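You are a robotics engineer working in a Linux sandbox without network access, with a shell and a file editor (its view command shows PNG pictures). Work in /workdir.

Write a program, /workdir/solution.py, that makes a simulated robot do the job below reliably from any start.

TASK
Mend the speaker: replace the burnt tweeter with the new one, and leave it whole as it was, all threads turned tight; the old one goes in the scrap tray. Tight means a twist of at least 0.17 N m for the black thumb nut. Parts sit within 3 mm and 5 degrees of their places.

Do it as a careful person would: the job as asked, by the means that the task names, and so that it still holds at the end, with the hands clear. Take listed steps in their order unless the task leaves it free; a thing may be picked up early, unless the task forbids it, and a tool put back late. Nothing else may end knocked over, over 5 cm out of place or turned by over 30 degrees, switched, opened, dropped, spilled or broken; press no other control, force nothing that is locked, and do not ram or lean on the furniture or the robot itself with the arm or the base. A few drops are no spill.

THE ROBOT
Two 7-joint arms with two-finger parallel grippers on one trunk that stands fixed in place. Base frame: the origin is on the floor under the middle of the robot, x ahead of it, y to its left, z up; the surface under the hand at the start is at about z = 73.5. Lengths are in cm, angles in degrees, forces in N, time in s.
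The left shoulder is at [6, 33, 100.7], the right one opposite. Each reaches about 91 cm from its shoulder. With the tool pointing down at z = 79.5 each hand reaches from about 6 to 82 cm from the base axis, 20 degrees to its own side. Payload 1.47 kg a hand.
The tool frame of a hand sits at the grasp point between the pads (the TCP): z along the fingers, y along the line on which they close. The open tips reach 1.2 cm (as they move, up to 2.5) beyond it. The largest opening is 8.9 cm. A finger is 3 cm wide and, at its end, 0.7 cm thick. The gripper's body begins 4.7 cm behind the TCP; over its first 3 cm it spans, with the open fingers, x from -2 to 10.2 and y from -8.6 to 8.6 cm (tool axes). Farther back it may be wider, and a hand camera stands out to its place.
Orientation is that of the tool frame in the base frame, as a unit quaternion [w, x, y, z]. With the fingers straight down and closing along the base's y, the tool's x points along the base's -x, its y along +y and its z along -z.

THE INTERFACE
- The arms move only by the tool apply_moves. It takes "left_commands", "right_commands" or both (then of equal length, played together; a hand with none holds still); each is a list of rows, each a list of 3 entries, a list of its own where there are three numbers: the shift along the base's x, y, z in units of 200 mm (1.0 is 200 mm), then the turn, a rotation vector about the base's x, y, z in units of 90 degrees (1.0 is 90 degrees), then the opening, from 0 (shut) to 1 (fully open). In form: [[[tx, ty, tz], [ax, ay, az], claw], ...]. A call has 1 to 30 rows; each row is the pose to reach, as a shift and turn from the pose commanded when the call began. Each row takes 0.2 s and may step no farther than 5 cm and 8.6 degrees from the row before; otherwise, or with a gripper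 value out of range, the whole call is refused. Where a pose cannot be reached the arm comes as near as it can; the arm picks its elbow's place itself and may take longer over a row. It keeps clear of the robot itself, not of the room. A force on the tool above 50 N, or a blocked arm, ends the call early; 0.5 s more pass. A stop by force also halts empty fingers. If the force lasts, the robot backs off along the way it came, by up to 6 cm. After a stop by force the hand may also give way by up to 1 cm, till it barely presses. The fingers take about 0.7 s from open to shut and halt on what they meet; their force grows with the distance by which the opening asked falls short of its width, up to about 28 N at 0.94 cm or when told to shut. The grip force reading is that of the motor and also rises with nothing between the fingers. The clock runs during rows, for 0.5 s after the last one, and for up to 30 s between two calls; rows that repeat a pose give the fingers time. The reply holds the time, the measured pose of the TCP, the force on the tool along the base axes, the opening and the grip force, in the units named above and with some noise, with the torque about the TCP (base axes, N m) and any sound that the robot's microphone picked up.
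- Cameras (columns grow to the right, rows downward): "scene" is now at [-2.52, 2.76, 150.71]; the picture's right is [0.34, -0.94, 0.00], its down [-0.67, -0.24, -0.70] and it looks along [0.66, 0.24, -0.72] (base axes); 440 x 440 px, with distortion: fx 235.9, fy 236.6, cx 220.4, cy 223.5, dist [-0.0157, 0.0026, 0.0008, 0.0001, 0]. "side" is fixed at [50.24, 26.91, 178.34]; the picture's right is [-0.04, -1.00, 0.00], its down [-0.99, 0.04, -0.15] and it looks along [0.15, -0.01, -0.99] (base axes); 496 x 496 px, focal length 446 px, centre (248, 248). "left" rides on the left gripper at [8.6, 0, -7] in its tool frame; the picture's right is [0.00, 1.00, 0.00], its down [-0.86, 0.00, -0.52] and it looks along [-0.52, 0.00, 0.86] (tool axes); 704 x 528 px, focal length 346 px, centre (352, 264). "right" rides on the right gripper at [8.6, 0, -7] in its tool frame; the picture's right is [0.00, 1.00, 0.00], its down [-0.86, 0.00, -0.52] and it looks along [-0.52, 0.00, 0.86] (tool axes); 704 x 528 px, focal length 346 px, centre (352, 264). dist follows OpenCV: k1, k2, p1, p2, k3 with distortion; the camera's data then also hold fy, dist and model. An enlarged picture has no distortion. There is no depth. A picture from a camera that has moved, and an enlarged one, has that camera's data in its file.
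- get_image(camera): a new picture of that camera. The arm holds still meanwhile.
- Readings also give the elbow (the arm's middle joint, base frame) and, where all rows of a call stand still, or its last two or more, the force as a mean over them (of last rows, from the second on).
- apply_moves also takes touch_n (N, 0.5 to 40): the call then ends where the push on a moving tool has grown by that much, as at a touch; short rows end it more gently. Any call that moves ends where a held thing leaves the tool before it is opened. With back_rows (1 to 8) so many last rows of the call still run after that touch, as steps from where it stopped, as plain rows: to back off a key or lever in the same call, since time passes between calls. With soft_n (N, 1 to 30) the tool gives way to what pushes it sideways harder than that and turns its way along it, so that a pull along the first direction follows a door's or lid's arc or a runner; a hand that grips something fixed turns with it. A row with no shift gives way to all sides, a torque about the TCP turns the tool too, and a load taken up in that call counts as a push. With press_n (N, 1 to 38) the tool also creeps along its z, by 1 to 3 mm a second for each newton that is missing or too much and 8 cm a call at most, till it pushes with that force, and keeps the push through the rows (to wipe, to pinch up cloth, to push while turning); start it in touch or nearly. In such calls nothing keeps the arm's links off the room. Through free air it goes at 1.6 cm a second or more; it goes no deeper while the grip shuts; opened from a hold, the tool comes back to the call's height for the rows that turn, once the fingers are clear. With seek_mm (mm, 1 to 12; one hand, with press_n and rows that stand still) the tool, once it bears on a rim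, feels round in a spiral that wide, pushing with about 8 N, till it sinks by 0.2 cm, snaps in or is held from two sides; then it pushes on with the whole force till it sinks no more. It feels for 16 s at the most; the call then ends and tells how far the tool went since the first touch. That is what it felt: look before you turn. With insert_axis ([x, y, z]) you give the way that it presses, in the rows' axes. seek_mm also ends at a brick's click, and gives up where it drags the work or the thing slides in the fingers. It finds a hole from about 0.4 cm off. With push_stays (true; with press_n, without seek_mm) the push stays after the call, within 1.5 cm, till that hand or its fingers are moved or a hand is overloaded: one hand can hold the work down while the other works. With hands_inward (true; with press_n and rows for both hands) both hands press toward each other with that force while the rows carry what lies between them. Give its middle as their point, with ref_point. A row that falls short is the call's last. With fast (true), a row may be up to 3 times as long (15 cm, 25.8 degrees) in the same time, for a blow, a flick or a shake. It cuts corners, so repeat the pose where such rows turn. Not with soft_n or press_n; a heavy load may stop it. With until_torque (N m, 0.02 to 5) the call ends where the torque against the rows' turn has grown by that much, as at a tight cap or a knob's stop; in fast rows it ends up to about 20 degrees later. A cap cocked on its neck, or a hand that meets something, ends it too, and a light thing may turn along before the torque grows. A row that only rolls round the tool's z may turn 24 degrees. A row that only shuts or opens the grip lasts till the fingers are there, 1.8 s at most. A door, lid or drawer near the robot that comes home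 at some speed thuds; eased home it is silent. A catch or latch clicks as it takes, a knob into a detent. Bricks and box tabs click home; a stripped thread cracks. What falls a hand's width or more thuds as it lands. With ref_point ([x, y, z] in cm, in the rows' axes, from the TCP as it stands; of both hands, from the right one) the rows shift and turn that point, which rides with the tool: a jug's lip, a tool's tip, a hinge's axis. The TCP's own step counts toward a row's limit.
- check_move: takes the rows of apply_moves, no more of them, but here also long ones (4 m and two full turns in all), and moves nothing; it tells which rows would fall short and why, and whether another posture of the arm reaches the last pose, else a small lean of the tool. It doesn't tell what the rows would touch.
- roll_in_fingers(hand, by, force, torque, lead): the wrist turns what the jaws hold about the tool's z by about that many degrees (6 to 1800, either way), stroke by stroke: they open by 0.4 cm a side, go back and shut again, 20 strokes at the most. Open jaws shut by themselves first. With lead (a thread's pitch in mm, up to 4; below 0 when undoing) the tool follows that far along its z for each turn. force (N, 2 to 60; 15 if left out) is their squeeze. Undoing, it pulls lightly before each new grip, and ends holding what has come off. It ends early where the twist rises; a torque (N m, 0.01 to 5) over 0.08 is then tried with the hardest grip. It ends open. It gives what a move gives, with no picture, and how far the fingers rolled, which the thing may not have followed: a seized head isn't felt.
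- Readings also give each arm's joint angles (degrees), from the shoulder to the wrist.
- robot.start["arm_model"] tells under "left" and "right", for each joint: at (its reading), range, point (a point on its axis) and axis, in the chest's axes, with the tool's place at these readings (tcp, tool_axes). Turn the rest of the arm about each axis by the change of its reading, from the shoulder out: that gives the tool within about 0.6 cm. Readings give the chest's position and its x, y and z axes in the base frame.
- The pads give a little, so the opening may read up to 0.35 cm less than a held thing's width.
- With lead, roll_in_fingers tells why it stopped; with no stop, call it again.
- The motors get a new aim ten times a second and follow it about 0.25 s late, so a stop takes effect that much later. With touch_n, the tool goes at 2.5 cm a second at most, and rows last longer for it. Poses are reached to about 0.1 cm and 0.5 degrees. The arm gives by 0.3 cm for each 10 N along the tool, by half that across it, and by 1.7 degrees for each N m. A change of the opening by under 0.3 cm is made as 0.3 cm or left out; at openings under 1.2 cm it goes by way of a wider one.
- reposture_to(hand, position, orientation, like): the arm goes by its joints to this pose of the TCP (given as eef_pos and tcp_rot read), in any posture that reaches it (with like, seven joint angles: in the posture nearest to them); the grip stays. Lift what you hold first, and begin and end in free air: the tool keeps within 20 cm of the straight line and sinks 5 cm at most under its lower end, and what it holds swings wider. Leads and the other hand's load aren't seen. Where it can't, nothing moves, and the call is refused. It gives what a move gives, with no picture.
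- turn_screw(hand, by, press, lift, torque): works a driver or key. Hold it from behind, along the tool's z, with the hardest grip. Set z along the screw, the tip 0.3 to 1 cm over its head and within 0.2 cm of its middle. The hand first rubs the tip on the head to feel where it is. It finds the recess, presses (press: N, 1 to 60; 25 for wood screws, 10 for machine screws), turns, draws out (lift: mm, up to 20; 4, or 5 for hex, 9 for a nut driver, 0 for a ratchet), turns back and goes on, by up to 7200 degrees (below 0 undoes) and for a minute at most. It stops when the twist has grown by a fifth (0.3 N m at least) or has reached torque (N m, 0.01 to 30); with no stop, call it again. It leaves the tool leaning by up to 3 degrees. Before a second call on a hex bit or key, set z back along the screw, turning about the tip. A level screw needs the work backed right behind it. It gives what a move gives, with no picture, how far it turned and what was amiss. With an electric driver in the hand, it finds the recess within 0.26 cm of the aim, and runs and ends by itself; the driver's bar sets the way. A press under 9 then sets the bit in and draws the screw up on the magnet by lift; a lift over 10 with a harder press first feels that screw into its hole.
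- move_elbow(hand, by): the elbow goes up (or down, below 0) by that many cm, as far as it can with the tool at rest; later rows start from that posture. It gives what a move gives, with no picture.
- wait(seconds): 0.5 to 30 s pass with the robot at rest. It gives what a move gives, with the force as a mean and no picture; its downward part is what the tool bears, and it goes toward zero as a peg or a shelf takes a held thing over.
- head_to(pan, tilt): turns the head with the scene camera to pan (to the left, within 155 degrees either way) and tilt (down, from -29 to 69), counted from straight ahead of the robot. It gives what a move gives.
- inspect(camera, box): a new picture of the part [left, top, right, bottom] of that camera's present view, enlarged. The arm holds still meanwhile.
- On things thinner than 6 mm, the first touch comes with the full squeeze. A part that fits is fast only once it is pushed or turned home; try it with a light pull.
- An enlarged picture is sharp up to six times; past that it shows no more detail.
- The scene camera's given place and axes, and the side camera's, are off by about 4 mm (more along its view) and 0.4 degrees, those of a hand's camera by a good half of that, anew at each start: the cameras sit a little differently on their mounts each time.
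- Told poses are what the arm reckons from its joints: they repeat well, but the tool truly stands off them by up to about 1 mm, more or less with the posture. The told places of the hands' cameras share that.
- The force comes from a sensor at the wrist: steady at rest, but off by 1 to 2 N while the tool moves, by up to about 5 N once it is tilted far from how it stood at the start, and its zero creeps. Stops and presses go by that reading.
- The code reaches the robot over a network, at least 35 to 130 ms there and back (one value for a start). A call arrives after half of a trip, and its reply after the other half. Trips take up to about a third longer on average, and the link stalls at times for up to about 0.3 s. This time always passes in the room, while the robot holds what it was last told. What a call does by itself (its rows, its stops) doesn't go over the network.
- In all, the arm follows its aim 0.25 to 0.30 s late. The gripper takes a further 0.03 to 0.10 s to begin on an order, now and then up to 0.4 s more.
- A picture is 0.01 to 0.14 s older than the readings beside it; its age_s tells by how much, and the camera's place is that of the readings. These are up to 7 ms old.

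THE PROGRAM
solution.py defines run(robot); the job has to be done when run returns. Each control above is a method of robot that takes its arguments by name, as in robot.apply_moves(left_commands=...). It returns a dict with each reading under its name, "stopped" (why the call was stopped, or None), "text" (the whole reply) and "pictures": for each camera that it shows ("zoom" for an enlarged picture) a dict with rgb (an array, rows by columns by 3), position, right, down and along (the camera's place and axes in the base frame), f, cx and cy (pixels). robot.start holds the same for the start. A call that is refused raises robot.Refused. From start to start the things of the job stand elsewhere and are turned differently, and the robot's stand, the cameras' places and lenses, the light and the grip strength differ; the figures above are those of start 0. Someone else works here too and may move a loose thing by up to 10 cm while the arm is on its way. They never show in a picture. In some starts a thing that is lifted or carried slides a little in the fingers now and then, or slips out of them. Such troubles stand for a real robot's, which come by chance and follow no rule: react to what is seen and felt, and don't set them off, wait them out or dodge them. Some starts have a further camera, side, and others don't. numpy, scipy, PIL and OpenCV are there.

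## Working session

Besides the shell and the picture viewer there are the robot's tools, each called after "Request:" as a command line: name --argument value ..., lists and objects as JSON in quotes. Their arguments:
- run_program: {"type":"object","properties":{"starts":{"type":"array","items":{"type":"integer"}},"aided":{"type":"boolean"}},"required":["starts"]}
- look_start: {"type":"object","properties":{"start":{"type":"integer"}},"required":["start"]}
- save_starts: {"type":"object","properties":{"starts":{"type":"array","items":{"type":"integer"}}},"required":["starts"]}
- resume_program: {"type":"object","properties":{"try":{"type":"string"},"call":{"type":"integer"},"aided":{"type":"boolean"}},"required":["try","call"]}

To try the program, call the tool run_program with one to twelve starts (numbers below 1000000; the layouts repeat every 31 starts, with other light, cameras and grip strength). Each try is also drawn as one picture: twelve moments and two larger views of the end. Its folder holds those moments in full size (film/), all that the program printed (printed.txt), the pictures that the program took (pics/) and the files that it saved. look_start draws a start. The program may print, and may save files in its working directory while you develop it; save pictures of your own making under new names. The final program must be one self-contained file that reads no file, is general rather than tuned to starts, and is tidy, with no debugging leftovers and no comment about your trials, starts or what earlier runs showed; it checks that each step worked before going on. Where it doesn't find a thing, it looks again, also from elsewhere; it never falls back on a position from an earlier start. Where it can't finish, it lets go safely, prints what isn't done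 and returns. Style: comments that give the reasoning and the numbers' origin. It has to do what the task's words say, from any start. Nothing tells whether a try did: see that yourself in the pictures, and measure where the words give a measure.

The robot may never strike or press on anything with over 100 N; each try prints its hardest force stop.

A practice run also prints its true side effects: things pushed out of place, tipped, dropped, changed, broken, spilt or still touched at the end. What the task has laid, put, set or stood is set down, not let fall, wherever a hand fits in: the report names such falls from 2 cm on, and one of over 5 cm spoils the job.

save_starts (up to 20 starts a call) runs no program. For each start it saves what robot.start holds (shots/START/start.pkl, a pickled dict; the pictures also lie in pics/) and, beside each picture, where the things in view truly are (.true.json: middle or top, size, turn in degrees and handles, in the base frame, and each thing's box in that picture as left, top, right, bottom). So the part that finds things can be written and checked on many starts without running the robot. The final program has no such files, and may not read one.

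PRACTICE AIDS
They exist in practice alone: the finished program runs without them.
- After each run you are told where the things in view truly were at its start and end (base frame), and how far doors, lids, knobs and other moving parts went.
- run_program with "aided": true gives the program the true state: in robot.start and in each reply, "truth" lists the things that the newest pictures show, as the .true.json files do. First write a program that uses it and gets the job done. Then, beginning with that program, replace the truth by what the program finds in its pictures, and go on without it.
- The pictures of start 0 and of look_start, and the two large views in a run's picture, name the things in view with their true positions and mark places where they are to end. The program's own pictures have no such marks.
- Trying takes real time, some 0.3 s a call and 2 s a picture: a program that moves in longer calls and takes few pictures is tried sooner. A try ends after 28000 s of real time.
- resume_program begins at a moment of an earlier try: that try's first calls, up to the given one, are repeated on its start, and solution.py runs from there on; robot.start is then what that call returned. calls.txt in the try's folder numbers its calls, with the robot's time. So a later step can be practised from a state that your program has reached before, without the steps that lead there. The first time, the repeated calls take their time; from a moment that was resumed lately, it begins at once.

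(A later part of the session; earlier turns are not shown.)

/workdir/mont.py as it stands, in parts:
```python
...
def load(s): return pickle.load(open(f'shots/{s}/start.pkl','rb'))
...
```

View /workdir/runs/003_start0/film.png

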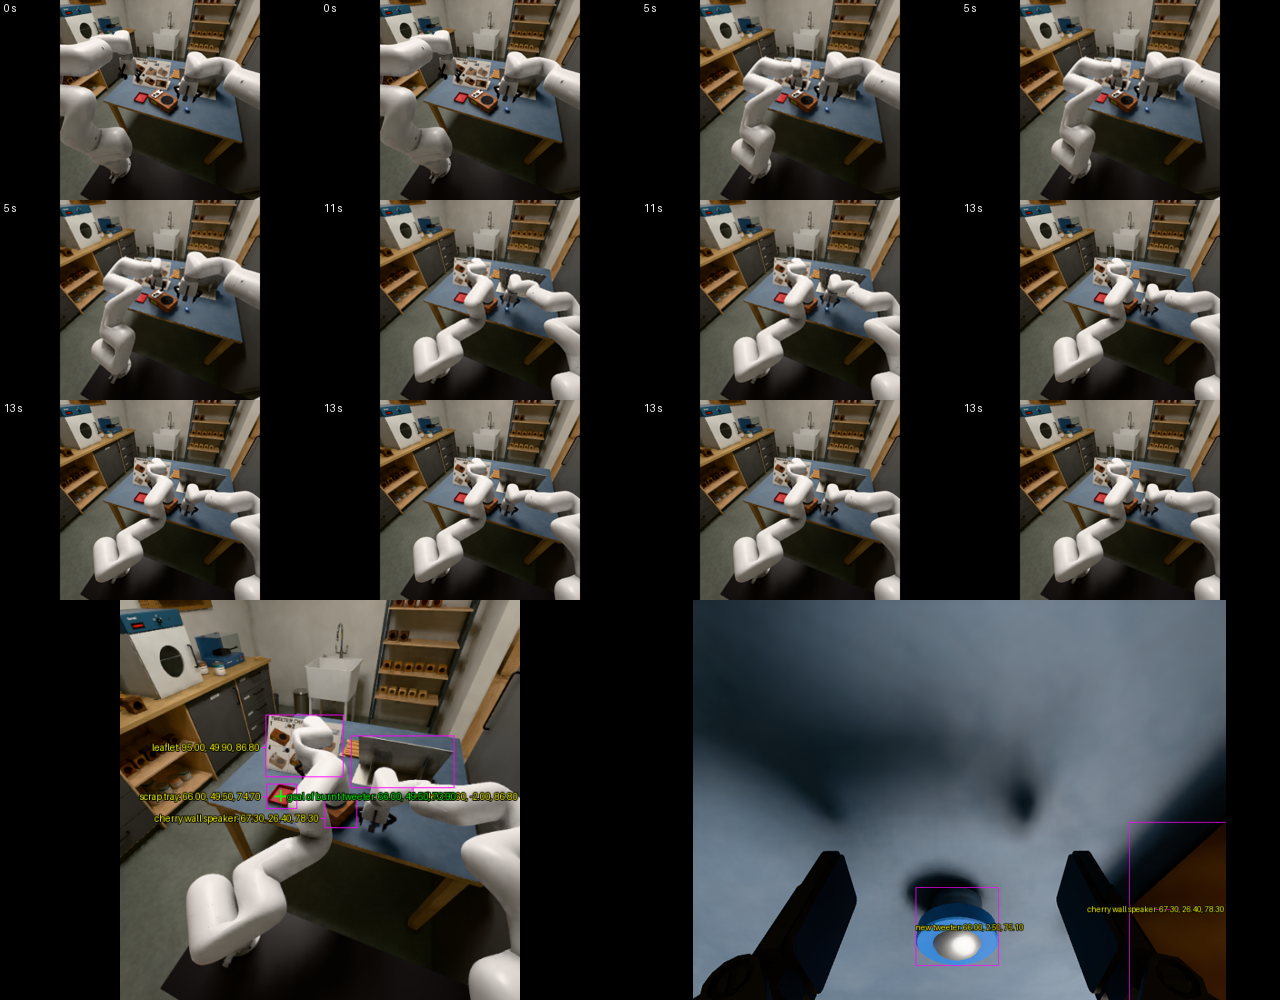

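View /workdir/runs/003_start0/pics/001_zoom.png

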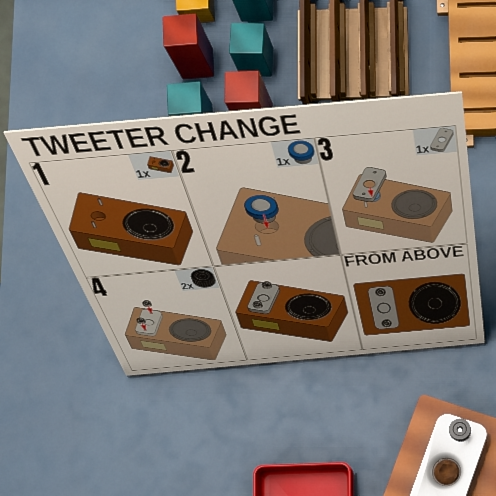

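View /workdir/runs/003_start0/pics/005_left.png

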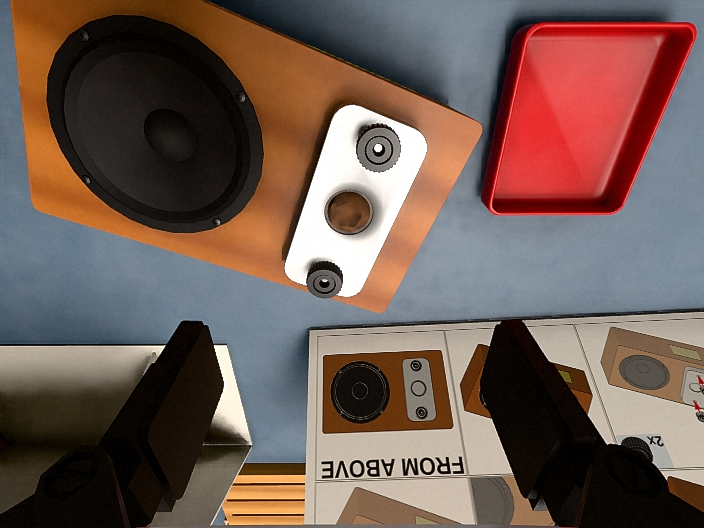

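View /workdir/runs/003_start0/pics/006_zoom.png

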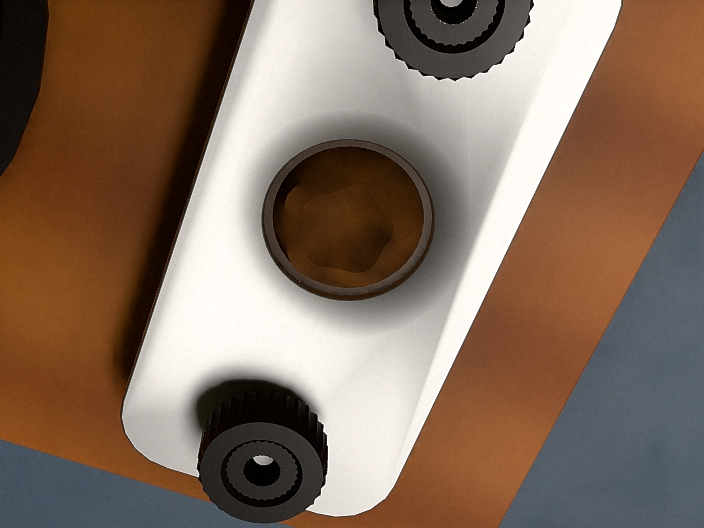

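View /workdir/runs/003_start0/pics/011_left.png

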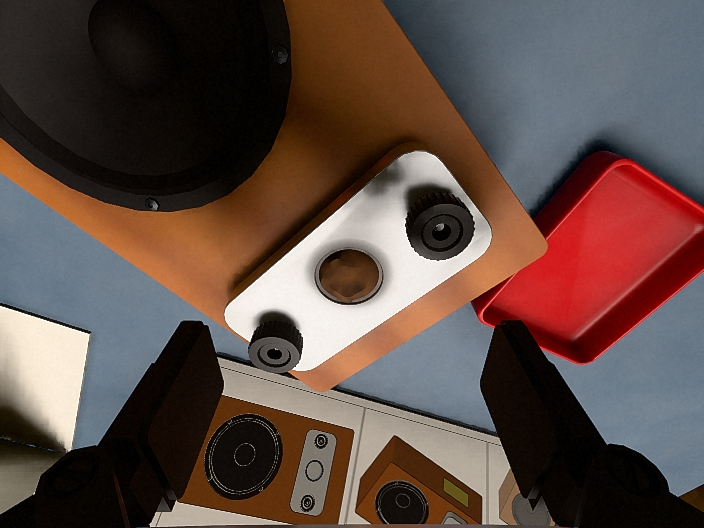

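View /workdir/runs/003_start0/pics/016_right.png

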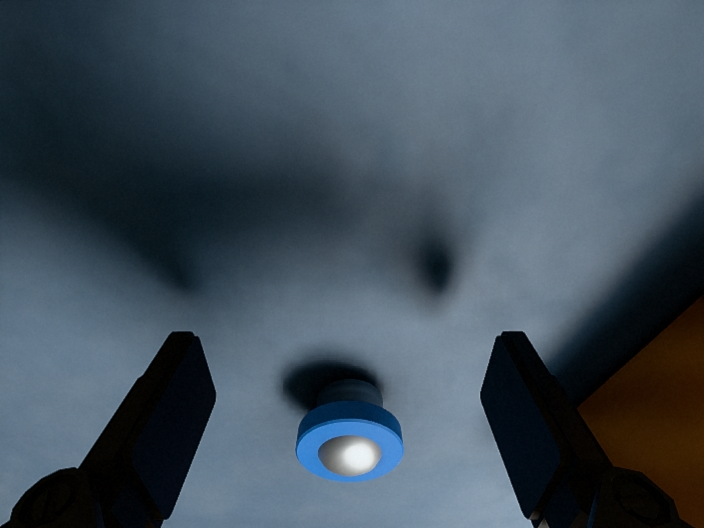

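```bash
cd /workdir; cat > reach.py <<'E'
import pickle,json,glob,numpy as np
d=pickle.load(open('shots/0/start.pkl','rb'))
m=d['arm_model']['left']
P=np.array(m['point']);
print(np.linalg.norm(P[3]-P[1]),np.linalg.norm(P[4]-P[3]),P[6]-P[5],np.array(m['tcp'])-P[6])
for s in range(31):
    th={}
    for f in glob.glob(f'shots/{s}/pics/*.true.json'):
        for t in json.load(open(f))['things']:
            th[(t['name'],tuple(t.get('centre',t.get('top'))))]=t
    L=np.array([6,33]);Rr=np.array([6,-33])
    o=[]
    for k in sorted(th):
        if k[0] in('black thumb nut','new tweeter','burnt tweeter'):
            p=np.array(k[1][:2]); o.append(f"{k[0][:5]} L{np.linalg.norm(p-L):.1f} R{np.linalg.norm(p-Rr):.1f}")
        if k[0]=='leaflet': o.append(str(k[1]))
    print(s,' | '.join(o))
E
python3 reach.py
```

```text
29.7676502263783 35.10817711018332 [ 7.37  1.89 -9.69] [ 0.000e+00  1.000e-02 -1.498e+01]
0 black L59.5 R89.9 | black L67.9 R93.4 | burnt L63.7 R91.6 | new t L67.3 R69.7
1 black L54.2 R76.9 | black L59.1 R85.9 | burnt L56.5 R81.4 | new t L60.3 R61.9
2 black L59.9 R84.1 | black L67.5 R92.7 | burnt L63.7 R88.4 | new t L70.8 R71.2
3 black L60.1 R73.1 | black L67.7 R81.5 | burnt L63.8 R77.3 | new t L58.6 R57.1
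4 black L54.2 R75.2 | black L61.5 R83.8 | burnt L57.7 R79.5 | new t L72.1 R68.2
5 black L64.2 R81.9 | black L73.1 R88.9 | burnt L68.7 R85.3 | new t L72.8 R61.4
6 black L60.1 R84.6 | black L68.9 R91.7 | burnt L64.6 R88.2 | new t L62.2 R63.9
7 black L60.2 R73.2 | black L69.1 R79.1 | burnt L64.6 R76.1 | new t L73.3 R52.9
8 black L67.9 R87.1 | black L74.4 R86.9 | burnt L71.1 R87.0 | new t L82.8 R70.1
9 black L62.7 R71.9 | black L71.7 R76.4 | burnt L67.2 R74.0 | new t L73.9 R54.3
10 black L57.4 R85.3 | black L64.5 R94.1 | burnt L60.9 R89.7 | new t L61.6 R62.6
11 black L59.1 R78.5 | black L64.5 R87.5 | burnt L61.7 R83.0 | new t L81.5 R78.5
12 black L62.3 R83.7 | black L69.9 R92.4 | burnt L66.1 R88.1 | new t L77.7 R75.7
13 black L64.2 R84.1 | black L73.1 R88.9 | burnt L68.6 R86.4 | new t L80.3 R66.1
14 black L60.7 R80.7 | black L69.7 R86.6 | burnt L65.2 R83.5 | new t L74.2 R63.0
15 black L61.7 R79.9 | black L68.3 R88.8 | burnt L64.9 R84.4 | new t L73.9 R59.8
16 black L61.4 R83.4 | black L69.4 R85.2 | burnt L65.5 R84.2 | new t L71.8 R67.8
17 black L62.6 R80.5 | black L70.9 R88.5 | burnt L66.7 R84.4 | new t L59.0 R62.1
18 black L59.8 R78.2 | black L68.8 R84.3 | burnt L64.3 R81.2 | new t L50.1 R63.4
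19 black L57.5 R72.5 | black L65.7 R79.9 | burnt L61.5 R76.1 | new t L88.9 R73.2
20 black L59.1 R77.4 | black L67.5 R85.1 | burnt L63.3 R81.2 | new t L75.2 R57.8
21 black L60.4 R81.7 | black L69.4 R88.2 | burnt L64.9 R84.9 | new t L68.9 R59.6
22 black L68.1 R89.5 | black L73.6 R88.0 | burnt L70.7 R88.6 | new t L76.4 R64.8
23 black L62.9 R78.9 | black L69.6 R87.8 | burnt L66.2 R83.3 | new t L75.2 R66.4
24 black L62.7 R75.0 | black L71.6 R81.6 | burnt L67.2 R78.3 | new t L81.3 R69.5
25 black L62.6 R79.4 | black L71.3 R86.7 | burnt L66.9 R83.0 | new t L86.5 R77.0
26 black L60.4 R77.9 | black L69.3 R83.8 | burnt L64.9 R80.8 | new t L70.5 R56.6
27 black L63.2 R84.5 | black L71.3 R86.8 | burnt L67.1 R85.5 | new t L68.1 R60.5
28 black L59.6 R85.9 | black L68.1 R93.9 | burnt L63.9 R89.9 | new t L78.3 R77.4
29 black L62.6 R84.6 | black L71.5 R89.5 | burnt L67.0 R87.0 | new t L74.2 R65.5
30 black L66.5 R86.1 | black L75.5 R91.7 | burnt L71.0 R88.9 | new t L59.1 R59.5
```

```bash
mkdir -p /workdir/dev; cd /workdir; cat > dev/lib0.py <<'E'
import numpy as np, pickle
from scipy.spatial.transform import Rotation as R
np.set_printoptions(precision=2,suppress=True,linewidth=200)
def rot(q): return R.from_quat([q[1],q[2],q[3],q[0]])
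def quat(r):
    q=r.as_quat(); return [float(q[3]),float(q[0]),float(q[1]),float(q[2])]
def down(yaw,tilt=0):
    # yaw 180: camera on the far side. tilt>0: fingers point toward the camera's side
    return R.from_euler('z',yaw,degrees=True)*R.from_quat([0,1,0,0])*R.from_euler('y',tilt,degrees=True)
def fk(m,q):
    Rm=np.eye(3); t=np.zeros(3)
    for a,p,ax,qq in zip(m['at'],m['point'],m['axis'],q):
        r=R.from_rotvec(np.array(ax)/np.linalg.norm(ax)*np.radians(qq-a)).as_matrix(); p=np.array(p)
        t=t+Rm@(p-r@p); Rm=Rm@r
    return Rm@np.array(m['tcp'])+t+np.array([0,0,100.7]), Rm@np.array(m['tool_axes']).T
def ik(m,p,o,q0):
    from scipy.optimize import least_squares
    def res(q):
        a,b=fk(m,q)
        return np.r_[a-p,R.from_matrix(b@o.as_matrix().T).as_rotvec(degrees=True)*.3,0.01*q[2],0.01*q[4]]
    s=least_squares(res,q0); return s.x,np.linalg.norm(s.fun[:6])
SKIP=('left_','right_','chest','head','clock')
class B:
    def __init__(s,robot): s.r=robot; s.last=robot.start; s.op={'left':1.,'right':1.}
    def p(s,h): return np.array(s.last[h+'_eef_pos'])
    def o(s,h): return rot(s.last[h+'_tcp_rot'])
    def show(s,h,tag=''):
        L=s.last; o=s.o(h).as_matrix()
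        extra=[l for l in L['text'].split('\n') if not l.startswith(SKIP) and 'joints allow' not in l]
        print(f"{tag} t{L['clock']} p{s.p(h)} yaw{np.degrees(np.arctan2(-o[0,1],o[1,1])):.1f} z{o[:,2]} F{L[h+'_contact_force']} T{L[h+'_ft_torque']} w{L[h+'_width']} g{L[h+'_grip_force']} st={L['stopped']}",*extra)
    def call(s,name,h,tag='',**kw):
        s.last=getattr(s.r,name)(**kw); s.show(h,tag or name); return s.last
    def go(s,h,p=None,o=None,op=None,step=4,hold=0,tag='go',**kw):
        p0=s.p(h); r0=s.o(h)
        if op is not None: s.op[h]=op
        d=np.zeros(3) if p is None else np.array(p)-p0
        rv=np.zeros(3) if o is None else (o*r0.inv()).as_rotvec(degrees=True)
        n=int(max(1,np.ceil(np.linalg.norm(d)/step),np.ceil(np.linalg.norm(rv)/8)))
        rows=[[list(d*(i+1)/n/20),list(rv*(i+1)/n/90),s.op[h]] for i in range(n)]
        rows+=rows[-1:]*hold
        return s.call('apply_moves',h,tag,**{h+'_commands':rows},**kw)
    def by(s,h,d,**kw): return s.go(h,s.p(h)+np.array(d),**kw)
    def grip(s,h,op,**kw): return s.go(h,op=op,tag=f'grip{op:.2f}',**kw)
    def ready(s,h,p,o):
        m=s.r.start['arm_model'][h] if 'arm_model' in s.r.start else None
        az=np.degrees(np.arctan2(p[1]-(33 if h=='left' else -33),p[0]-6))
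        q,e=ik(m,np.array(p),o,np.array([-az if h=='left' else az,20,0,90,0,70,0.]))
        print('ik',q,e)
        s.call('reposture_to',h,hand=h,position=list(p),orientation=quat(o),like=[float(x) for x in q])
        print(s.last[h+'_joint angles'])
    def pic(s,c,box=None):
        s.last=s.r.get_image(camera=c) if box is None else s.r.inspect(camera=c,box=box)
        return s.last['pictures']['zoom' if box else c]
    def truth(s,name):
        return [t for t in s.last.get('truth',[]) if t['name']==name]
E
cat > dev/e1.py <<'E'
def run(robot):
    b=B(robot); h='left'
    nuts=[np.array(t['centre']) for t in b.truth('black thumb nut')]
    b.ready(h,[52,30,102],down(180))
    b.pic(h)
    b.go(h,[54,58,82],down(180))
    for w in [1.0,0.7,0.62,0.5,0.36,0.27,0.15,0.0]:
        b.grip(h,w,hold=3)
        b.go(h,[54,58,77.0])
        b.go(h,[54,58,73.5],step=.2,touch_n=3,tag='touch')
        b.go(h,[54,58,78])
    b.grip(h,0.45)
    b.go(h,[54,58,95])
    n=nuts[0]
    b.go(h,[n[0],n[1],92],down(180))
    b.pic(h)
    b.go(h,[n[0],n[1],85.2],step=.5,touch_n=5)
    b.pic(h)
    b.grip(h,0.0,hold=2)
    b.pic(h)
    for i in range(8):
        b.call('roll_in_fingers',h,hand=h,by=-360,force=25,lead=-1.0)
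        print(b.last[h+'_joint angles'])
        b.pic(h)
        print([ (t['centre'],t['yaw']) for t in b.truth('black thumb nut')])
        if b.last[h+'_width']<2.6: break
E
cat dev/lib0.py dev/e1.py > solution.py
```

```text
(no output)
```

Request:
run_program --starts '[1]' --aided true

```text
start 1: the program crashed; ended at 4 s after 2 calls; force stops 0; side effects: none; picture: runs/004_start1/film.png
truly, at the start (base frame, cm): cherry wall speaker middle [67.3, 21.6, 78.3], turned -40.0 degrees; new tweeter middle [57.4, 1.5, 75.1], turned 39.0 degrees; aluminium face plate middle [62.1, 26.0, 81.7], turned -40.0 degrees; black thumb nut middle [59.2, 22.5, 83.1], turned -40.0 degrees; black thumb nut middle [65.0, 29.4, 83.1], turned -40.0 degrees; burnt tweeter middle [62.1, 26.0, 80.8], turned -40.0 degrees; scrap top [66.0, 44.5, 73.9], turned -90.0 degrees; scrap tray middle [66.0, 44.5, 74.7], turned -90.0 degrees
truly, at the end (base frame, cm): cherry wall speaker middle [67.3, 21.6, 78.3], turned -40.0 degrees; new tweeter middle [57.4, 1.5, 75.1], turned 39.0 degrees; aluminium face plate middle [62.1, 26.0, 81.7], turned -40.0 degrees; black thumb nut middle [59.2, 22.5, 83.1], turned -40.0 degrees; black thumb nut middle [65.0, 29.4, 83.1], turned -40.0 degrees; burnt tweeter middle [62.1, 26.0, 80.8], turned -40.0 degrees; scrap top [66.0, 44.5, 73.9], turned -90.0 degrees; scrap tray middle [66.0, 44.5, 74.7], turned -90.0 degrees
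ik [  3.74  -3.31   0.   111.91  -0.    71.4    3.74] 2.7977645371412377e-07
reposture_to t3.9 p[ 51.99  29.98 102.  ] yaw-179.9 z[-0. -0. -1.] F[-0.2, -0.3, -0.1] T[0.04, -0.03, 0.0] w8.88 g0.1 st=None
[-0.9, -3.2, 4.5, 111.7, 0.3, 71.6, 3.5]
Traceback (most recent call last):
  File "solution.py", line 61, in run
    b.go(h,[54,58,82],down(180))
    ~~~~^^^^^^^^^^^^^^^^^^^^^^^^
  File "solution.py", line 34, in go
    p0=s.p(h); r0=s.o(h)
  File "solution.py", line 25, in p
    def p(s,h): return np.array(s.last[h+'_eef_pos'])
                                ~~~~~~^^^^^^^^^^^^^^
KeyError: 'left_eef_pos'
```

```bash
cd /workdir; python3 - <<'E'
s=open('dev/lib0.py').read()
s=s.replace("""        s.last=s.r.get_image(camera=c) if box is None else s.r.inspect(camera=c,box=box)
        return s.last['pictures']['zoom' if box else c]""","""        r=s.r.get_image(camera=c) if box is None else s.r.inspect(camera=c,box=box)
        s.tr=r.get('truth',[])
        return r['pictures']['zoom' if box else c]""")
s=s.replace("s.last.get('truth',[]) if","s.tr if").replace("s.last=robot.start;","s.last=robot.start; s.tr=robot.start.get('truth',[]);")
open('dev/lib0.py','w').write(s)
E
cat dev/lib0.py dev/e1.py > solution.py
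```

```text
(no output)
```

Request:
run_program --starts '[1]' --aided true

```text
start 1: the program ran to its end; ended at 268 s after 57 calls; force stops 0; side effects: tr nut0 is still touched; picture: runs/005_start1/film.png
truly, at the start (base frame, cm): cherry wall speaker middle [67.3, 21.6, 78.3], turned -40.0 degrees; new tweeter middle [57.4, 1.5, 75.1], turned 39.0 degrees; aluminium face plate middle [62.1, 26.0, 81.7], turned -40.0 degrees; black thumb nut middle [59.2, 22.5, 83.1], turned -40.0 degrees; black thumb nut middle [65.0, 29.4, 83.1], turned -40.0 degrees; burnt tweeter middle [62.1, 26.0, 80.8], turned -40.0 degrees; scrap top [66.0, 44.5, 73.9], turned -90.0 degrees; scrap tray middle [66.0, 44.5, 74.7], turned -90.0 degrees
truly, at the end (base frame, cm): cherry wall speaker middle [67.3, 21.6, 78.3], turned -40.0 degrees; new tweeter middle [57.4, 1.5, 75.1], turned 39.0 degrees; aluminium face plate middle [62.1, 26.0, 81.7], turned -40.0 degrees; black thumb nut middle [59.2, 22.6, 84.2], turned 135.0 degrees; black thumb nut middle [65.0, 29.4, 83.1], turned -40.0 degrees; burnt tweeter middle [62.1, 26.0, 80.8], turned -40.0 degrees; scrap top [66.0, 44.5, 73.9], turned -90.0 degrees; scrap tray middle [66.0, 44.5, 74.7], turned -90.0 degrees
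] F[-0.1, 0.0, -0.2] T[0.02, -0.02, 0.0] w4.0 g0.1 st=None
go t55.5 p[53.91 57.98 95.06] yaw-179.9 z[ 0. -0. -1.] F[-0.1, 0.0, -0.1] T[0.0, -0.02, 0.0] w4.0 g0.1 st=None
go t58.2 p[59.3  22.53 91.98] yaw-179.9 z[-0.    0.01 -1.  ] F[-0.1, -0.3, -0.1] T[0.05, -0.03, -0.01] w4.0 g0.0 st=None
go t61.8 p[59.2  22.45 85.16] yaw-179.9 z[-0.    0.01 -1.  ] F[0.0, 0.2, -0.4] T[-0.03, 0.0, 0.01] w4.0 g0.0 st=None
grip0.00 t63.5 p[59.17 22.61 85.23] yaw-179.8 z[-0.    0.01 -1.  ] F[-0.7, 2.8, 0.3] T[0.03, 0.0, 0.05] w2.35 g28.1 st=None
roll_in_fingers t87.7 p[59.24 22.6  85.4 ] yaw-0.2 z[ 0.  0. -1.] F[-0.2, 0.2, -0.3] T[-0.02, -0.03, 0.0] w3.55 g0.2 st=None fingers rolled: -360.0 strokes: 3
[49.2, 27.6, -42.8, 108.1, 23.0, 53.2, 175.4]
[([59.2, 22.6, 83.2], -44.0), ([65.0, 29.4, 83.1], -40.0)]
roll_in_fingers t120.4 p[59.2  22.62 85.54] yaw-0.0 z[ 0.01 -0.01 -1.  ] F[-0.1, 0.0, -0.3] T[0.01, -0.01, -0.01] w3.55 g0.0 st=None fingers rolled: -360.0 strokes: 3
[49.0, 27.1, -42.6, 108.5, 23.1, 52.8, 175.3]
[([59.2, 22.6, 83.3], -44.0), ([65.0, 29.4, 83.1], -40.0)]
roll_in_fingers t152.6 p[59.27 22.6  85.66] yaw0.0 z[ 0.01  0.   -1.  ] F[-0.2, -0.2, -0.1] T[0.05, -0.04, -0.01] w3.55 g0.0 st=None fingers rolled: -360.0 strokes: 3
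[50.4, 27.7, -44.2, 108.2, 23.6, 53.3, 175.2]
[([59.2, 22.6, 83.4], -45.0), ([65.0, 29.4, 83.1], -40.0)]
roll_in_fingers t185.3 p[59.25 22.59 85.73] yaw0.0 z[ 0.  0. -1.] F[-0.5, -0.1, 0.1] T[0.01, -0.07, 0.0] w3.55 g0.0 st=None fingers rolled: -360.0 strokes: 3
[50.2, 27.7, -44.0, 107.9, 23.3, 53.7, 175.4]
[([59.2, 22.6, 83.5], -45.0), ([65.0, 29.4, 83.1], -40.0)]
roll_in_fingers t218.0 p[59.23 22.59 85.87] yaw0.2 z[-0.  0. -1.] F[-0.2, 0.0, 0.0] T[0.02, -0.03, 0.0] w3.55 g0.1 st=None fingers rolled: -360.0 strokes: 3
[50.4, 27.7, -44.4, 107.7, 23.6, 54.2, 175.4]
[([59.2, 22.6, 83.6], -45.0), ([65.0, 29.4, 83.1], -40.0)]
roll_in_fingers t250.8 p[59.2  22.61 86.07] yaw0.3 z[-0.   -0.01 -1.  ] F[-0.3, 0.0, 0.3] T[0.01, -0.05, 0.0] w3.55 g0.0 st=None fingers rolled: -360.0 strokes: 3
[49.8, 27.2, -43.9, 107.8, 23.4, 54.3, 175.4]
[([59.2, 22.6, 83.7], -45.0), ([65.0, 29.4, 83.1], -40.0)]
roll_in_fingers t267.8 p[59.23 22.7  86.57] yaw0.3 z[ 0.   -0.01 -1.  ] F[-0.3, 0.2, -0.1] T[-0.02, -0.05, -0.01] w2.33 g28.0 st=it has come off its thread and is still held fingers rolled: -180.0 strokes: 2 stopped: it has come off its thread and is still held
[50.0, 26.6, -44.2, 107.7, 23.0, 54.7, 175.5]
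[([59.2, 22.6, 84.2], 135.0), ([65.0, 29.4, 83.1], -40.0)]
```

```bash
cd /workdir; grep -E "^(touch|grip)" runs/005_start1/printed.txt | cut -c1-230; ls runs/005_start1/pics | grep png; cat > dev/mont.py <<'E'
import sys,cv2,numpy as np
# usage: mont.py out cols width files...
out,cols,w=sys.argv[1],int(sys.argv[2]),int(sys.argv[3]); ims=[]
for f in sys.argv[4:]:
    im=cv2.imread(f); im=cv2.resize(im,(w,int(w*im.shape[0]/im.shape[1])),interpolation=cv2.INTER_AREA)
    cv2.putText(im,'/'.join(f.split('/')[-3:]).replace('pics/','').replace('.png',''),(4,14),0,0.45,(0,255,255),1); ims.append(im)
H=max(i.shape[0] for i in ims)
ims=[np.vstack([i,np.zeros((H-i.shape[0],w,3),np.uint8)]) for i in ims]
while len(ims)%cols: ims.append(np.zeros_like(ims[0]))
cv2.imwrite(out,np.vstack([np.hstack(ims[i:i+cols]) for i in range(0,len(ims),cols)]))
E
P=runs/005_start1/pics; F=($(ls $P/*left.png)); python3 dev/mont.py pics/a.png 2 704 ${F[1]} ${F[2]} ${F[4]} ${F[-1]}
```

```text
grip1.00 t8.0 p[54.   58.06 81.99] yaw-179.8 z[ 0. -0. -1.] F[0.0, -0.1, -0.2] T[0.02, -0.01, 0.01] w8.88 g0.0 st=None
touch t12.4 p[54.03 58.03 74.72] yaw-179.8 z[ 0.  0. -1.] F[0.0, 0.5, 0.2] T[-0.03, -0.01, 0.0] w8.88 g0.4 st=stopped in row 14 (left hand): the force on the tool changed by as much as was asked; the commanded pose now lies on the
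grip0.70 t14.9 p[53.98 57.97 77.99] yaw-179.8 z[ 0. -0. -1.] F[-0.1, -0.3, -0.3] T[0.05, -0.02, 0.01] w6.2 g0.1 st=None
touch t18.3 p[54.03 58.   75.56] yaw-179.8 z[ 0.  0. -1.] F[0.0, -0.2, 0.2] T[0.03, 0.0, 0.01] w6.2 g0.1 st=stopped in row 10 (left hand): the force on the tool changed by as much as was asked; the commanded pose now lies on the r
grip0.62 t20.9 p[53.92 58.07 78.02] yaw-179.8 z[ 0. -0. -1.] F[0.0, -0.2, -0.4] T[0.03, 0.0, 0.0] w5.47 g0.1 st=None
touch t24.1 p[54.05 58.01 75.69] yaw-179.8 z[ 0.  0. -1.] F[0.1, -0.3, 0.2] T[0.05, 0.02, 0.0] w5.47 g0.0 st=stopped in row 9 (left hand): the force on the tool changed by as much as was asked; the commanded pose now lies on the r
grip0.50 t26.6 p[54.01 57.96 77.99] yaw-179.8 z[ 0. -0. -1.] F[0.0, -0.1, -0.3] T[0.02, -0.01, 0.01] w4.4 g0.0 st=None
touch t29.7 p[54.01 58.04 75.86] yaw-179.8 z[ 0.  0. -1.] F[0.0, -0.3, -0.1] T[0.04, -0.02, 0.0] w4.4 g0.1 st=stopped in row 8 (left hand): the force on the tool changed by as much as was asked; the commanded pose now lies on the 
grip0.36 t32.1 p[53.95 57.96 77.97] yaw-179.9 z[ 0. -0. -1.] F[-0.2, -0.2, -0.4] T[0.04, -0.03, -0.01] w3.2 g0.1 st=None
touch t35.1 p[54.   58.03 75.99] yaw-179.9 z[ 0. -0. -1.] F[-0.1, -0.1, -0.2] T[0.0, -0.04, 0.0] w3.2 g0.1 st=stopped in row 8 (left hand): the force on the tool changed by as much as was asked; the commanded pose now lies on the 
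grip0.27 t37.8 p[54.03 58.01 77.97] yaw-179.9 z[ 0. -0. -1.] F[-0.2, -0.4, -0.4] T[0.06, -0.03, 0.0] w2.4 g0.2 st=None
touch t40.8 p[54.08 58.   76.01] yaw-179.9 z[ 0. -0. -1.] F[-0.1, -0.2, 0.1] T[0.02, 0.02, 0.01] w2.4 g0.0 st=stopped in row 8 (left hand): the force on the tool changed by as much as was asked; the commanded pose now lies on the 
grip0.15 t43.2 p[53.88 57.88 77.98] yaw-179.9 z[ 0. -0. -1.] F[-0.1, 0.1, -0.2] T[-0.03, -0.02, 0.01] w1.27 g0.0 st=None
touch t46.1 p[54.06 58.   76.02] yaw-179.9 z[ 0. -0. -1.] F[0.1, 0.2, 0.0] T[-0.03, -0.01, 0.0] w1.27 g0.1 st=stopped in row 7 (left hand): the force on the tool changed by as much as was asked; the commanded pose now lies on the 
grip0.00 t48.8 p[53.95 58.07 78.  ] yaw-179.9 z[ 0. -0. -1.] F[-0.1, 0.1, -0.2] T[-0.01, -0.02, 0.0] w0.0 g22.5 st=None
touch t51.8 p[54.05 58.03 75.91] yaw-179.9 z[ 0. -0. -1.] F[0.0, 0.0, -0.1] T[0.0, -0.01, 0.0] w0.0 g22.6 st=stopped in row 8 (left hand): the force on the tool changed by as much as was asked; the commanded pose now lies on the r
grip0.45 t53.9 p[53.97 57.94 77.96] yaw-179.9 z[ 0. -0. -1.] F[-0.1, 0.0, -0.2] T[0.02, -0.02, 0.0] w4.0 g0.1 st=None
grip0.00 t63.5 p[59.17 22.61 85.23] yaw-179.8 z[-0.    0.01 -1.  ] F[-0.7, 2.8, 0.3] T[0.03, 0.0, 0.05] w2.35 g28.1 st=None
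000_left.png
000_right.png
000_scene.png
000_side.png
002_left.png
049_left.png
051_left.png
054_left.png
057_left.png
060_left.png
063_left.png
066_left.png
069_left.png
072_left.png
075_left.png
```

View /workdir/pics/a.png

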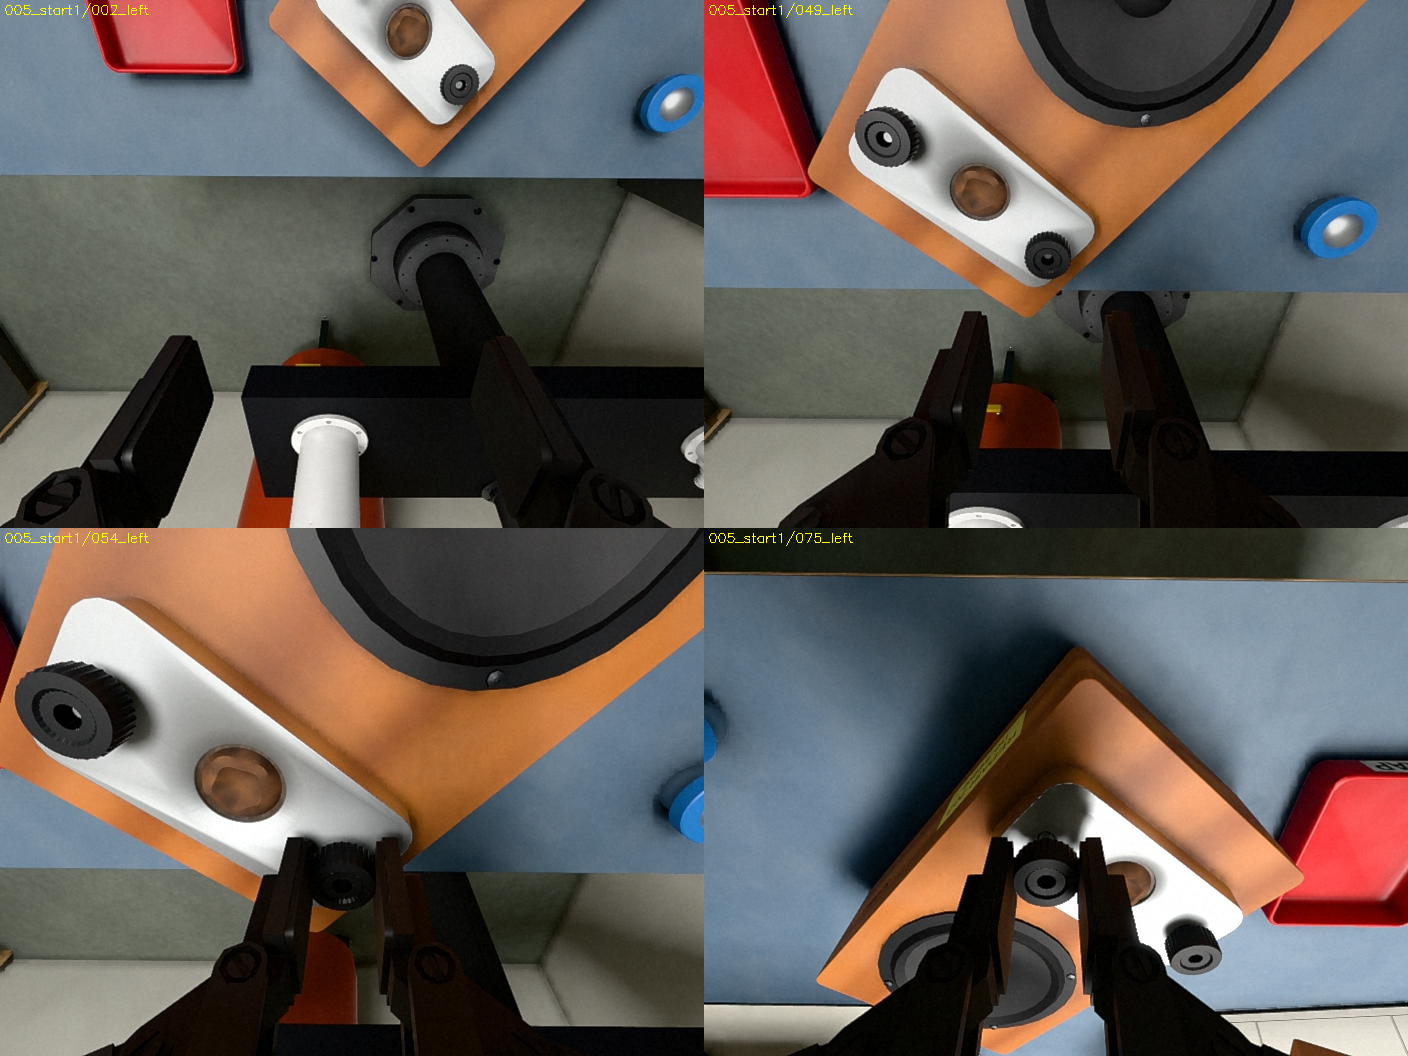

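```bash
cd /workdir; tail -4 runs/005_start1/calls.txt; grep touch runs/005_start1/printed.txt | head -1; cat > dev/e2.py <<'E'
def run(robot):
    b=B(robot); h='left'; b.op[h]=0.0
    def tr():
        b.pic(h); print('   ',[ (t['centre'],t['yaw'],t['tilt']) for t in b.truth('black thumb nut')],[ (t['centre'],t['yaw']) for t in b.truth('cherry wall speaker')])
    c=np.array([59.23,22.62,0])
    b.go(h,c+[0,0,88])
    for off in [(0,0),(0.1,0),(0.2,0),(0.3,0),(0.45,0),(0,0.1),(0,0.2),(0,0.3),(0,0)]:
        print('OFF',off)
        b.go(h,c+[off[0],off[1],87]); b.go(h,c+[off[0],off[1],86.8])
        b.go(h,c+[off[0],off[1],85.5],step=.08,touch_n=4,tag='touch')
        b.go(h,hold=4,press_n=5,tag='press')
        tr()
        b.by(h,[0,0,1],step=.3)
    b.go(h,c+[0,0,85.5],step=.08,touch_n=4,tag='touch')
    b.go(h,hold=4,press_n=5,tag='press')
    for i in range(10):
        r=b.call('roll_in_fingers',h,hand=h,by=360,force=25,lead=1.0,torque=0.25)
        print(b.last[h+'_joint angles'])
        tr()
        if r['stopped']: break
E
cat dev/lib0.py dev/e2.py | sed "s/st={L\['stopped'\]}/st={str(L['stopped'])[:60]}/" > solution.py; sed -i "s/st={L\['stopped'\]}/st={str(L['stopped'])[:60]}/" dev/lib0.py
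```

```text
54 250.8 s roll_in_fingers
55 250.9 s get_image
56 267.8 s roll_in_fingers
57 267.9 s get_image
touch t12.4 p[54.03 58.03 74.72] yaw-179.8 z[ 0.  0. -1.] F[0.0, 0.5, 0.2] T[-0.03, -0.01, 0.0] w8.88 g0.4 st=stopped in row 14 (left hand): the force on the tool changed by as much as was asked; the commanded pose now lies on the row's line, as far along as the tool got stopped in row 14 (left hand): the force on the tool changed by as much as was asked; the commanded pose now lies on the row's line, as far along as the tool got
```

Request:
resume_program --try "005_start1" --call 56 --aided true

```text
start 1: the program ran to its end; ended at 512 s after 71 calls; force stops 0; side effects: none; picture: runs/006_start1/film.png
truly, at the start (base frame, cm): cherry wall speaker middle [67.3, 21.6, 78.3], turned -40.0 degrees; new tweeter middle [57.4, 1.5, 75.1], turned 39.0 degrees; aluminium face plate middle [62.1, 26.0, 81.7], turned -40.0 degrees; black thumb nut middle [59.2, 22.5, 83.1], turned -40.0 degrees; black thumb nut middle [65.0, 29.4, 83.1], turned -40.0 degrees; burnt tweeter middle [62.1, 26.0, 80.8], turned -40.0 degrees; scrap top [66.0, 44.5, 73.9], turned -90.0 degrees; scrap tray middle [66.0, 44.5, 74.7], turned -90.0 degrees
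truly, at the end (base frame, cm): cherry wall speaker middle [67.2, 21.6, 78.3], turned -40.0 degrees; new tweeter middle [57.4, 1.5, 75.1], turned 39.0 degrees; aluminium face plate middle [62.1, 26.0, 81.7], turned -40.0 degrees; black thumb nut middle [59.2, 22.6, 83.1], turned 108.0 degrees; black thumb nut middle [65.0, 29.4, 83.1], turned -40.0 degrees; burnt tweeter middle [62.0, 26.0, 80.8], turned -40.0 degrees; scrap top [66.0, 44.5, 73.9], turned -90.0 degrees; scrap tray middle [66.0, 44.5, 74.7], turned -90.0 degrees
ed by as much as was asked; the commanded pose now lies on the row's line, as far along as the tool got
press t340.9 p[59.26 22.61 86.2 ] yaw0.3 z[ 0.   -0.01 -1.  ] F[-0.6, 1.3, 5.7] T[-0.03, -0.07, 0.01] w2.33 g27.9 st=None
roll_in_fingers t359.7 p[59.22 22.63 86.07] yaw-179.7 z[ 0.   -0.01 -1.  ] F[-0.4, 0.1, 0.2] T[0.01, -0.06, -0.01] w3.55 g0.1 st=None fingers rolled: 360.0 strokes: 3
[19.6, 20.6, -9.5, 108.8, 4.7, 50.8, 8.0]
    [([59.2, 22.6, 83.6], 136.0, 0), ([65.0, 29.4, 83.1], -40.0, 0)] [([67.3, 21.6, 78.3], -40.0)]
roll_in_fingers t379.7 p[59.17 22.63 85.96] yaw-0.0 z[ 0.   -0.01 -1.  ] F[-0.2, 0.1, 0.1] T[0.0, -0.04, 0.0] w3.55 g0.0 st=None fingers rolled: 360.0 strokes: 3
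[-19.2, 23.8, 33.2, 108.8, -15.4, 51.7, -158.6]
    [([59.2, 22.6, 83.5], 136.0, 0), ([65.0, 29.4, 83.1], -40.0, 0)] [([67.3, 21.6, 78.3], -40.0)]
roll_in_fingers t407.5 p[59.17 22.65 85.82] yaw0.1 z[ 0.   -0.01 -1.  ] F[-0.5, 0.2, 0.4] T[-0.02, -0.09, 0.0] w3.55 g0.1 st=None fingers rolled: 360.0 strokes: 3
[-19.5, 24.1, 33.7, 108.8, -16.1, 51.7, -158.0]
    [([59.2, 22.6, 83.4], 135.0, 0), ([65.0, 29.4, 83.1], -40.0, 0)] [([67.3, 21.6, 78.3], -40.0)]
roll_in_fingers t435.8 p[59.21 22.65 85.73] yaw0.2 z[ 0.   -0.01 -1.  ] F[-0.6, 0.2, 0.3] T[-0.01, -0.1, 0.01] w3.55 g0.1 st=None fingers rolled: 360.0 strokes: 3
[-18.7, 24.1, 32.8, 108.6, -16.0, 51.9, -158.0]
    [([59.2, 22.6, 83.3], 136.0, 0), ([65.0, 29.4, 83.1], -40.0, 0)] [([67.3, 21.6, 78.3], -40.0)]
roll_in_fingers t463.5 p[59.17 22.62 85.64] yaw0.2 z[-0.01 -0.   -1.  ] F[-0.6, 0.1, 0.1] T[-0.01, -0.1, 0.01] w3.55 g0.1 st=None fingers rolled: 360.0 strokes: 3
[-18.2, 24.5, 32.5, 108.0, -15.9, 52.6, -158.0]
    [([59.2, 22.6, 83.2], 136.0, 0), ([65.0, 29.4, 83.1], -40.0, 0)] [([67.2, 21.6, 78.3], -40.0)]
roll_in_fingers t491.0 p[59.21 22.62 85.59] yaw-0.1 z[-0.01  0.   -1.  ] F[-0.8, 0.2, 0.2] T[-0.03, -0.13, 0.01] w3.55 g0.1 st=None fingers rolled: 360.0 strokes: 3
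[-17.8, 24.8, 32.2, 107.6, -16.0, 53.0, -158.3]
    [([59.2, 22.6, 83.1], 135.0, 0), ([65.0, 29.4, 83.1], -40.0, 0)] [([67.2, 21.6, 78.3], -40.0)]
roll_in_fingers t511.7 p[59.22 22.62 85.57] yaw151.0 z[-0.01  0.   -1.  ] F[-0.9, 0.4, 0.0] T[-0.05, -0.15, 0.01] w3.55 g0.1 st=the twist at the wrist rose to the torque asked for fingers rolled: 17.0 strokes: 2 stopped: the twist at the wrist rose to the torque asked for
[3.6, 21.4, 8.2, 108.3, -3.7, 51.2, -15.5]
    [([59.2, 22.6, 83.1], 108.0, 0), ([65.0, 29.4, 83.1], -40.0, 0)] [([67.2, 21.6, 78.3], -40.0)]
```

```bash
cd /workdir; grep -E -A1 "^(OFF|touch|press)" runs/006_start1/printed.txt | grep -vE "^(go|--)" | sed -E 's/st=.*//; s/yaw[^F]*//' | cut -c1-130
```

```text
OFF (0, 0)
touch t273.1 p[59.25 22.63 86.11] F[-0.2, -0.1, 0.3] T[0.02, -0.06, 0.01] w2.33 g28.5 
press t274.8 p[59.25 22.63 86.11] F[-2.0, 0.0, 4.1] T[0.05, 0.02, 0.0] w2.33 g28.3 
    [([59.2, 22.6, 83.7], 135.0, 0), ([65.0, 29.4, 83.1], -40.0, 0)] [([67.3, 21.6, 78.3], -40.0)]
OFF (0.1, 0)
touch t280.6 p[59.28 22.63 86.13] F[-1.7, 0.1, 0.6] T[0.01, 0.01, 0.01] w2.33 g28.4 
press t282.2 p[59.28 22.64 86.13] F[-3.7, 0.4, 5.6] T[0.0, 0.06, 0.0] w2.33 g28.2 
    [([59.2, 22.6, 83.7], 135.0, 0), ([65.0, 29.4, 83.1], -40.0, 0)] [([67.3, 21.6, 78.3], -40.0)]
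OFF (0.2, 0)
touch t288.2 p[59.34 22.63 86.1 ] F[-1.7, -0.1, 0.6] T[-0.03, -0.02, -0.01] w2.33 g28.2 
press t289.8 p[59.34 22.63 86.1 ] F[-5.2, -0.1, 4.8] T[-0.01, 0.07, 0.0] w2.33 g28.0 
    [([59.2, 22.6, 83.7], 135.0, 0), ([65.0, 29.4, 83.1], -40.0, 0)] [([67.3, 21.6, 78.3], -40.0)]
OFF (0.3, 0)
touch t295.8 p[59.45 22.6  86.13] F[-0.6, 0.1, 0.1] T[-0.02, -0.05, -0.03] w2.33 g27.8 
press t297.5 p[59.45 22.6  86.13] F[-4.9, 0.3, 5.0] T[-0.03, 0.01, -0.02] w2.33 g27.8 
    [([59.2, 22.6, 83.7], 135.0, 0), ([65.0, 29.4, 83.1], -40.0, 0)] [([67.3, 21.6, 78.3], -40.0)]
OFF (0.45, 0)
touch t303.2 p[59.69 22.68 86.35] F[-0.1, -0.1, 0.6] T[0.02, -0.05, 0.0] w2.33 g28.7 
press t304.8 p[59.72 22.67 86.34] F[-1.7, 0.2, 4.2] T[-0.01, 0.04, -0.01] w2.33 g27.6 
    [([59.5, 22.6, 83.9], 135.0, 0), ([65.0, 29.4, 83.1], -40.0, 0)] [([67.3, 21.6, 78.3], -40.0)]
OFF (0, 0.1)
touch t310.6 p[59.21 22.72 86.34] F[-0.4, 0.2, 0.9] T[-0.03, -0.08, 0.0] w2.33 g27.8 
press t312.3 p[59.24 22.72 86.34] F[-1.9, 0.3, 4.2] T[-0.03, -0.04, -0.01] w2.33 g27.6 
    [([59.0, 22.7, 83.9], 135.0, 0), ([65.0, 29.4, 83.1], -40.0, 0)] [([67.3, 21.6, 78.3], -40.0)]
OFF (0, 0.2)
touch t318.4 p[59.18 22.84 86.33] F[-0.2, 0.2, 0.9] T[-0.03, -0.05, 0.0] w2.33 g27.6 
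press t320.1 p[59.2  22.84 86.33] F[-1.8, 0.4, 4.5] T[-0.02, 0.0, -0.01] w2.33 g27.5 
    [([59.0, 22.8, 83.9], 135.0, 0), ([65.0, 29.4, 83.1], -40.0, 0)] [([67.3, 21.6, 78.3], -40.0)]
OFF (0, 0.3)
touch t325.5 p[59.21 22.94 86.31] F[-0.4, 0.2, 0.4] T[-0.02, -0.07, -0.01] w2.33 g28.0 
press t327.1 p[59.24 22.94 86.31] F[-2.0, 0.2, 4.2] T[0.0, -0.03, -0.01] w2.33 g27.8 
    [([59.0, 22.9, 83.9], 135.0, 0), ([65.0, 29.4, 83.1], -40.0, 0)] [([67.3, 21.6, 78.3], -40.0)]
OFF (0, 0)
touch t333.2 p[59.3  22.6  86.17] F[0.1, 0.3, 0.8] T[-0.01, -0.08, 0.0] w2.33 g28.1 
press t334.8 p[59.29 22.61 86.17] F[0.0, 0.8, 3.8] T[-0.05, -0.05, 0.01] w2.33 g27.8 
    [([59.2, 22.6, 83.7], 136.0, 0), ([65.0, 29.4, 83.1], -40.0, 0)] [([67.3, 21.6, 78.3], -40.0)]
touch t339.3 p[59.27 22.61 86.2 ] F[-0.3, 0.8, 0.7] T[-0.01, -0.12, -0.01] w2.33 g28.0 
press t340.9 p[59.26 22.61 86.2 ] F[-0.6, 1.3, 5.7] T[-0.03, -0.07, 0.01] w2.33 g27.9 
roll_in_fingers t359.7 p[59.22 22.63 86.07] F[-0.4, 0.1, 0.2] T[0.01, -0.06, -0.01] w3.55 g0.1 
```

```bash
cd /workdir; tail -4 runs/006_start1/calls.txt; cat > dev/e3.py <<'E'
def run(robot):
    b=B(robot); h='left'; b.op[h]=0.4
    def tr():
        b.pic(h); print('   ',[ (t['centre'],t['yaw'],t['tilt']) for t in b.truth('black thumb nut')],[ (t['centre'],t['yaw']) for t in b.truth('cherry wall speaker')])
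    c=np.array([59.23,22.62,0])
    b.go(h,c+[0,0,85.2],down(180))
    b.grip(h,0,hold=3)
    for i in range(14):
        b.call('apply_moves',h,'cw',left_commands=[[[0,0,0],[0,0,-3/90],0.0]]*4)
        if i%3==2: tr()
    b.grip(h,0.42,hold=3); b.go(h,c+[0,0,85.2],down(180)); b.grip(h,0,hold=3)
    for i in range(10):
        b.call('apply_moves',h,'ccw',left_commands=[[[0,0,0],[0,0,3/90],0.0]]*4)
        if i%3==2: tr()
    b.grip(h,0.42,hold=3)
    b.by(h,[0,0,5]); b.grip(h,0.85)
    b.go(h,[62.1,26.0,90],down(180+50))
    b.go(h,[62.1,26.0,83.5],step=.5,touch_n=5)
    b.grip(h,0,hold=3); tr()
    for i in range(8):
        b.call('apply_moves',h,'pull',left_commands=[[[-0.5/20,0,0],[0,0,0],0.0]]*3)
    tr()
    b.grip(h,.85,hold=3); tr()
    b.by(h,[0,0,6])
E
cat dev/lib0.py dev/e3.py > solution.py
```

```text
124 491.0 s roll_in_fingers
125 491.1 s get_image
126 511.7 s roll_in_fingers
127 511.8 s get_image
```

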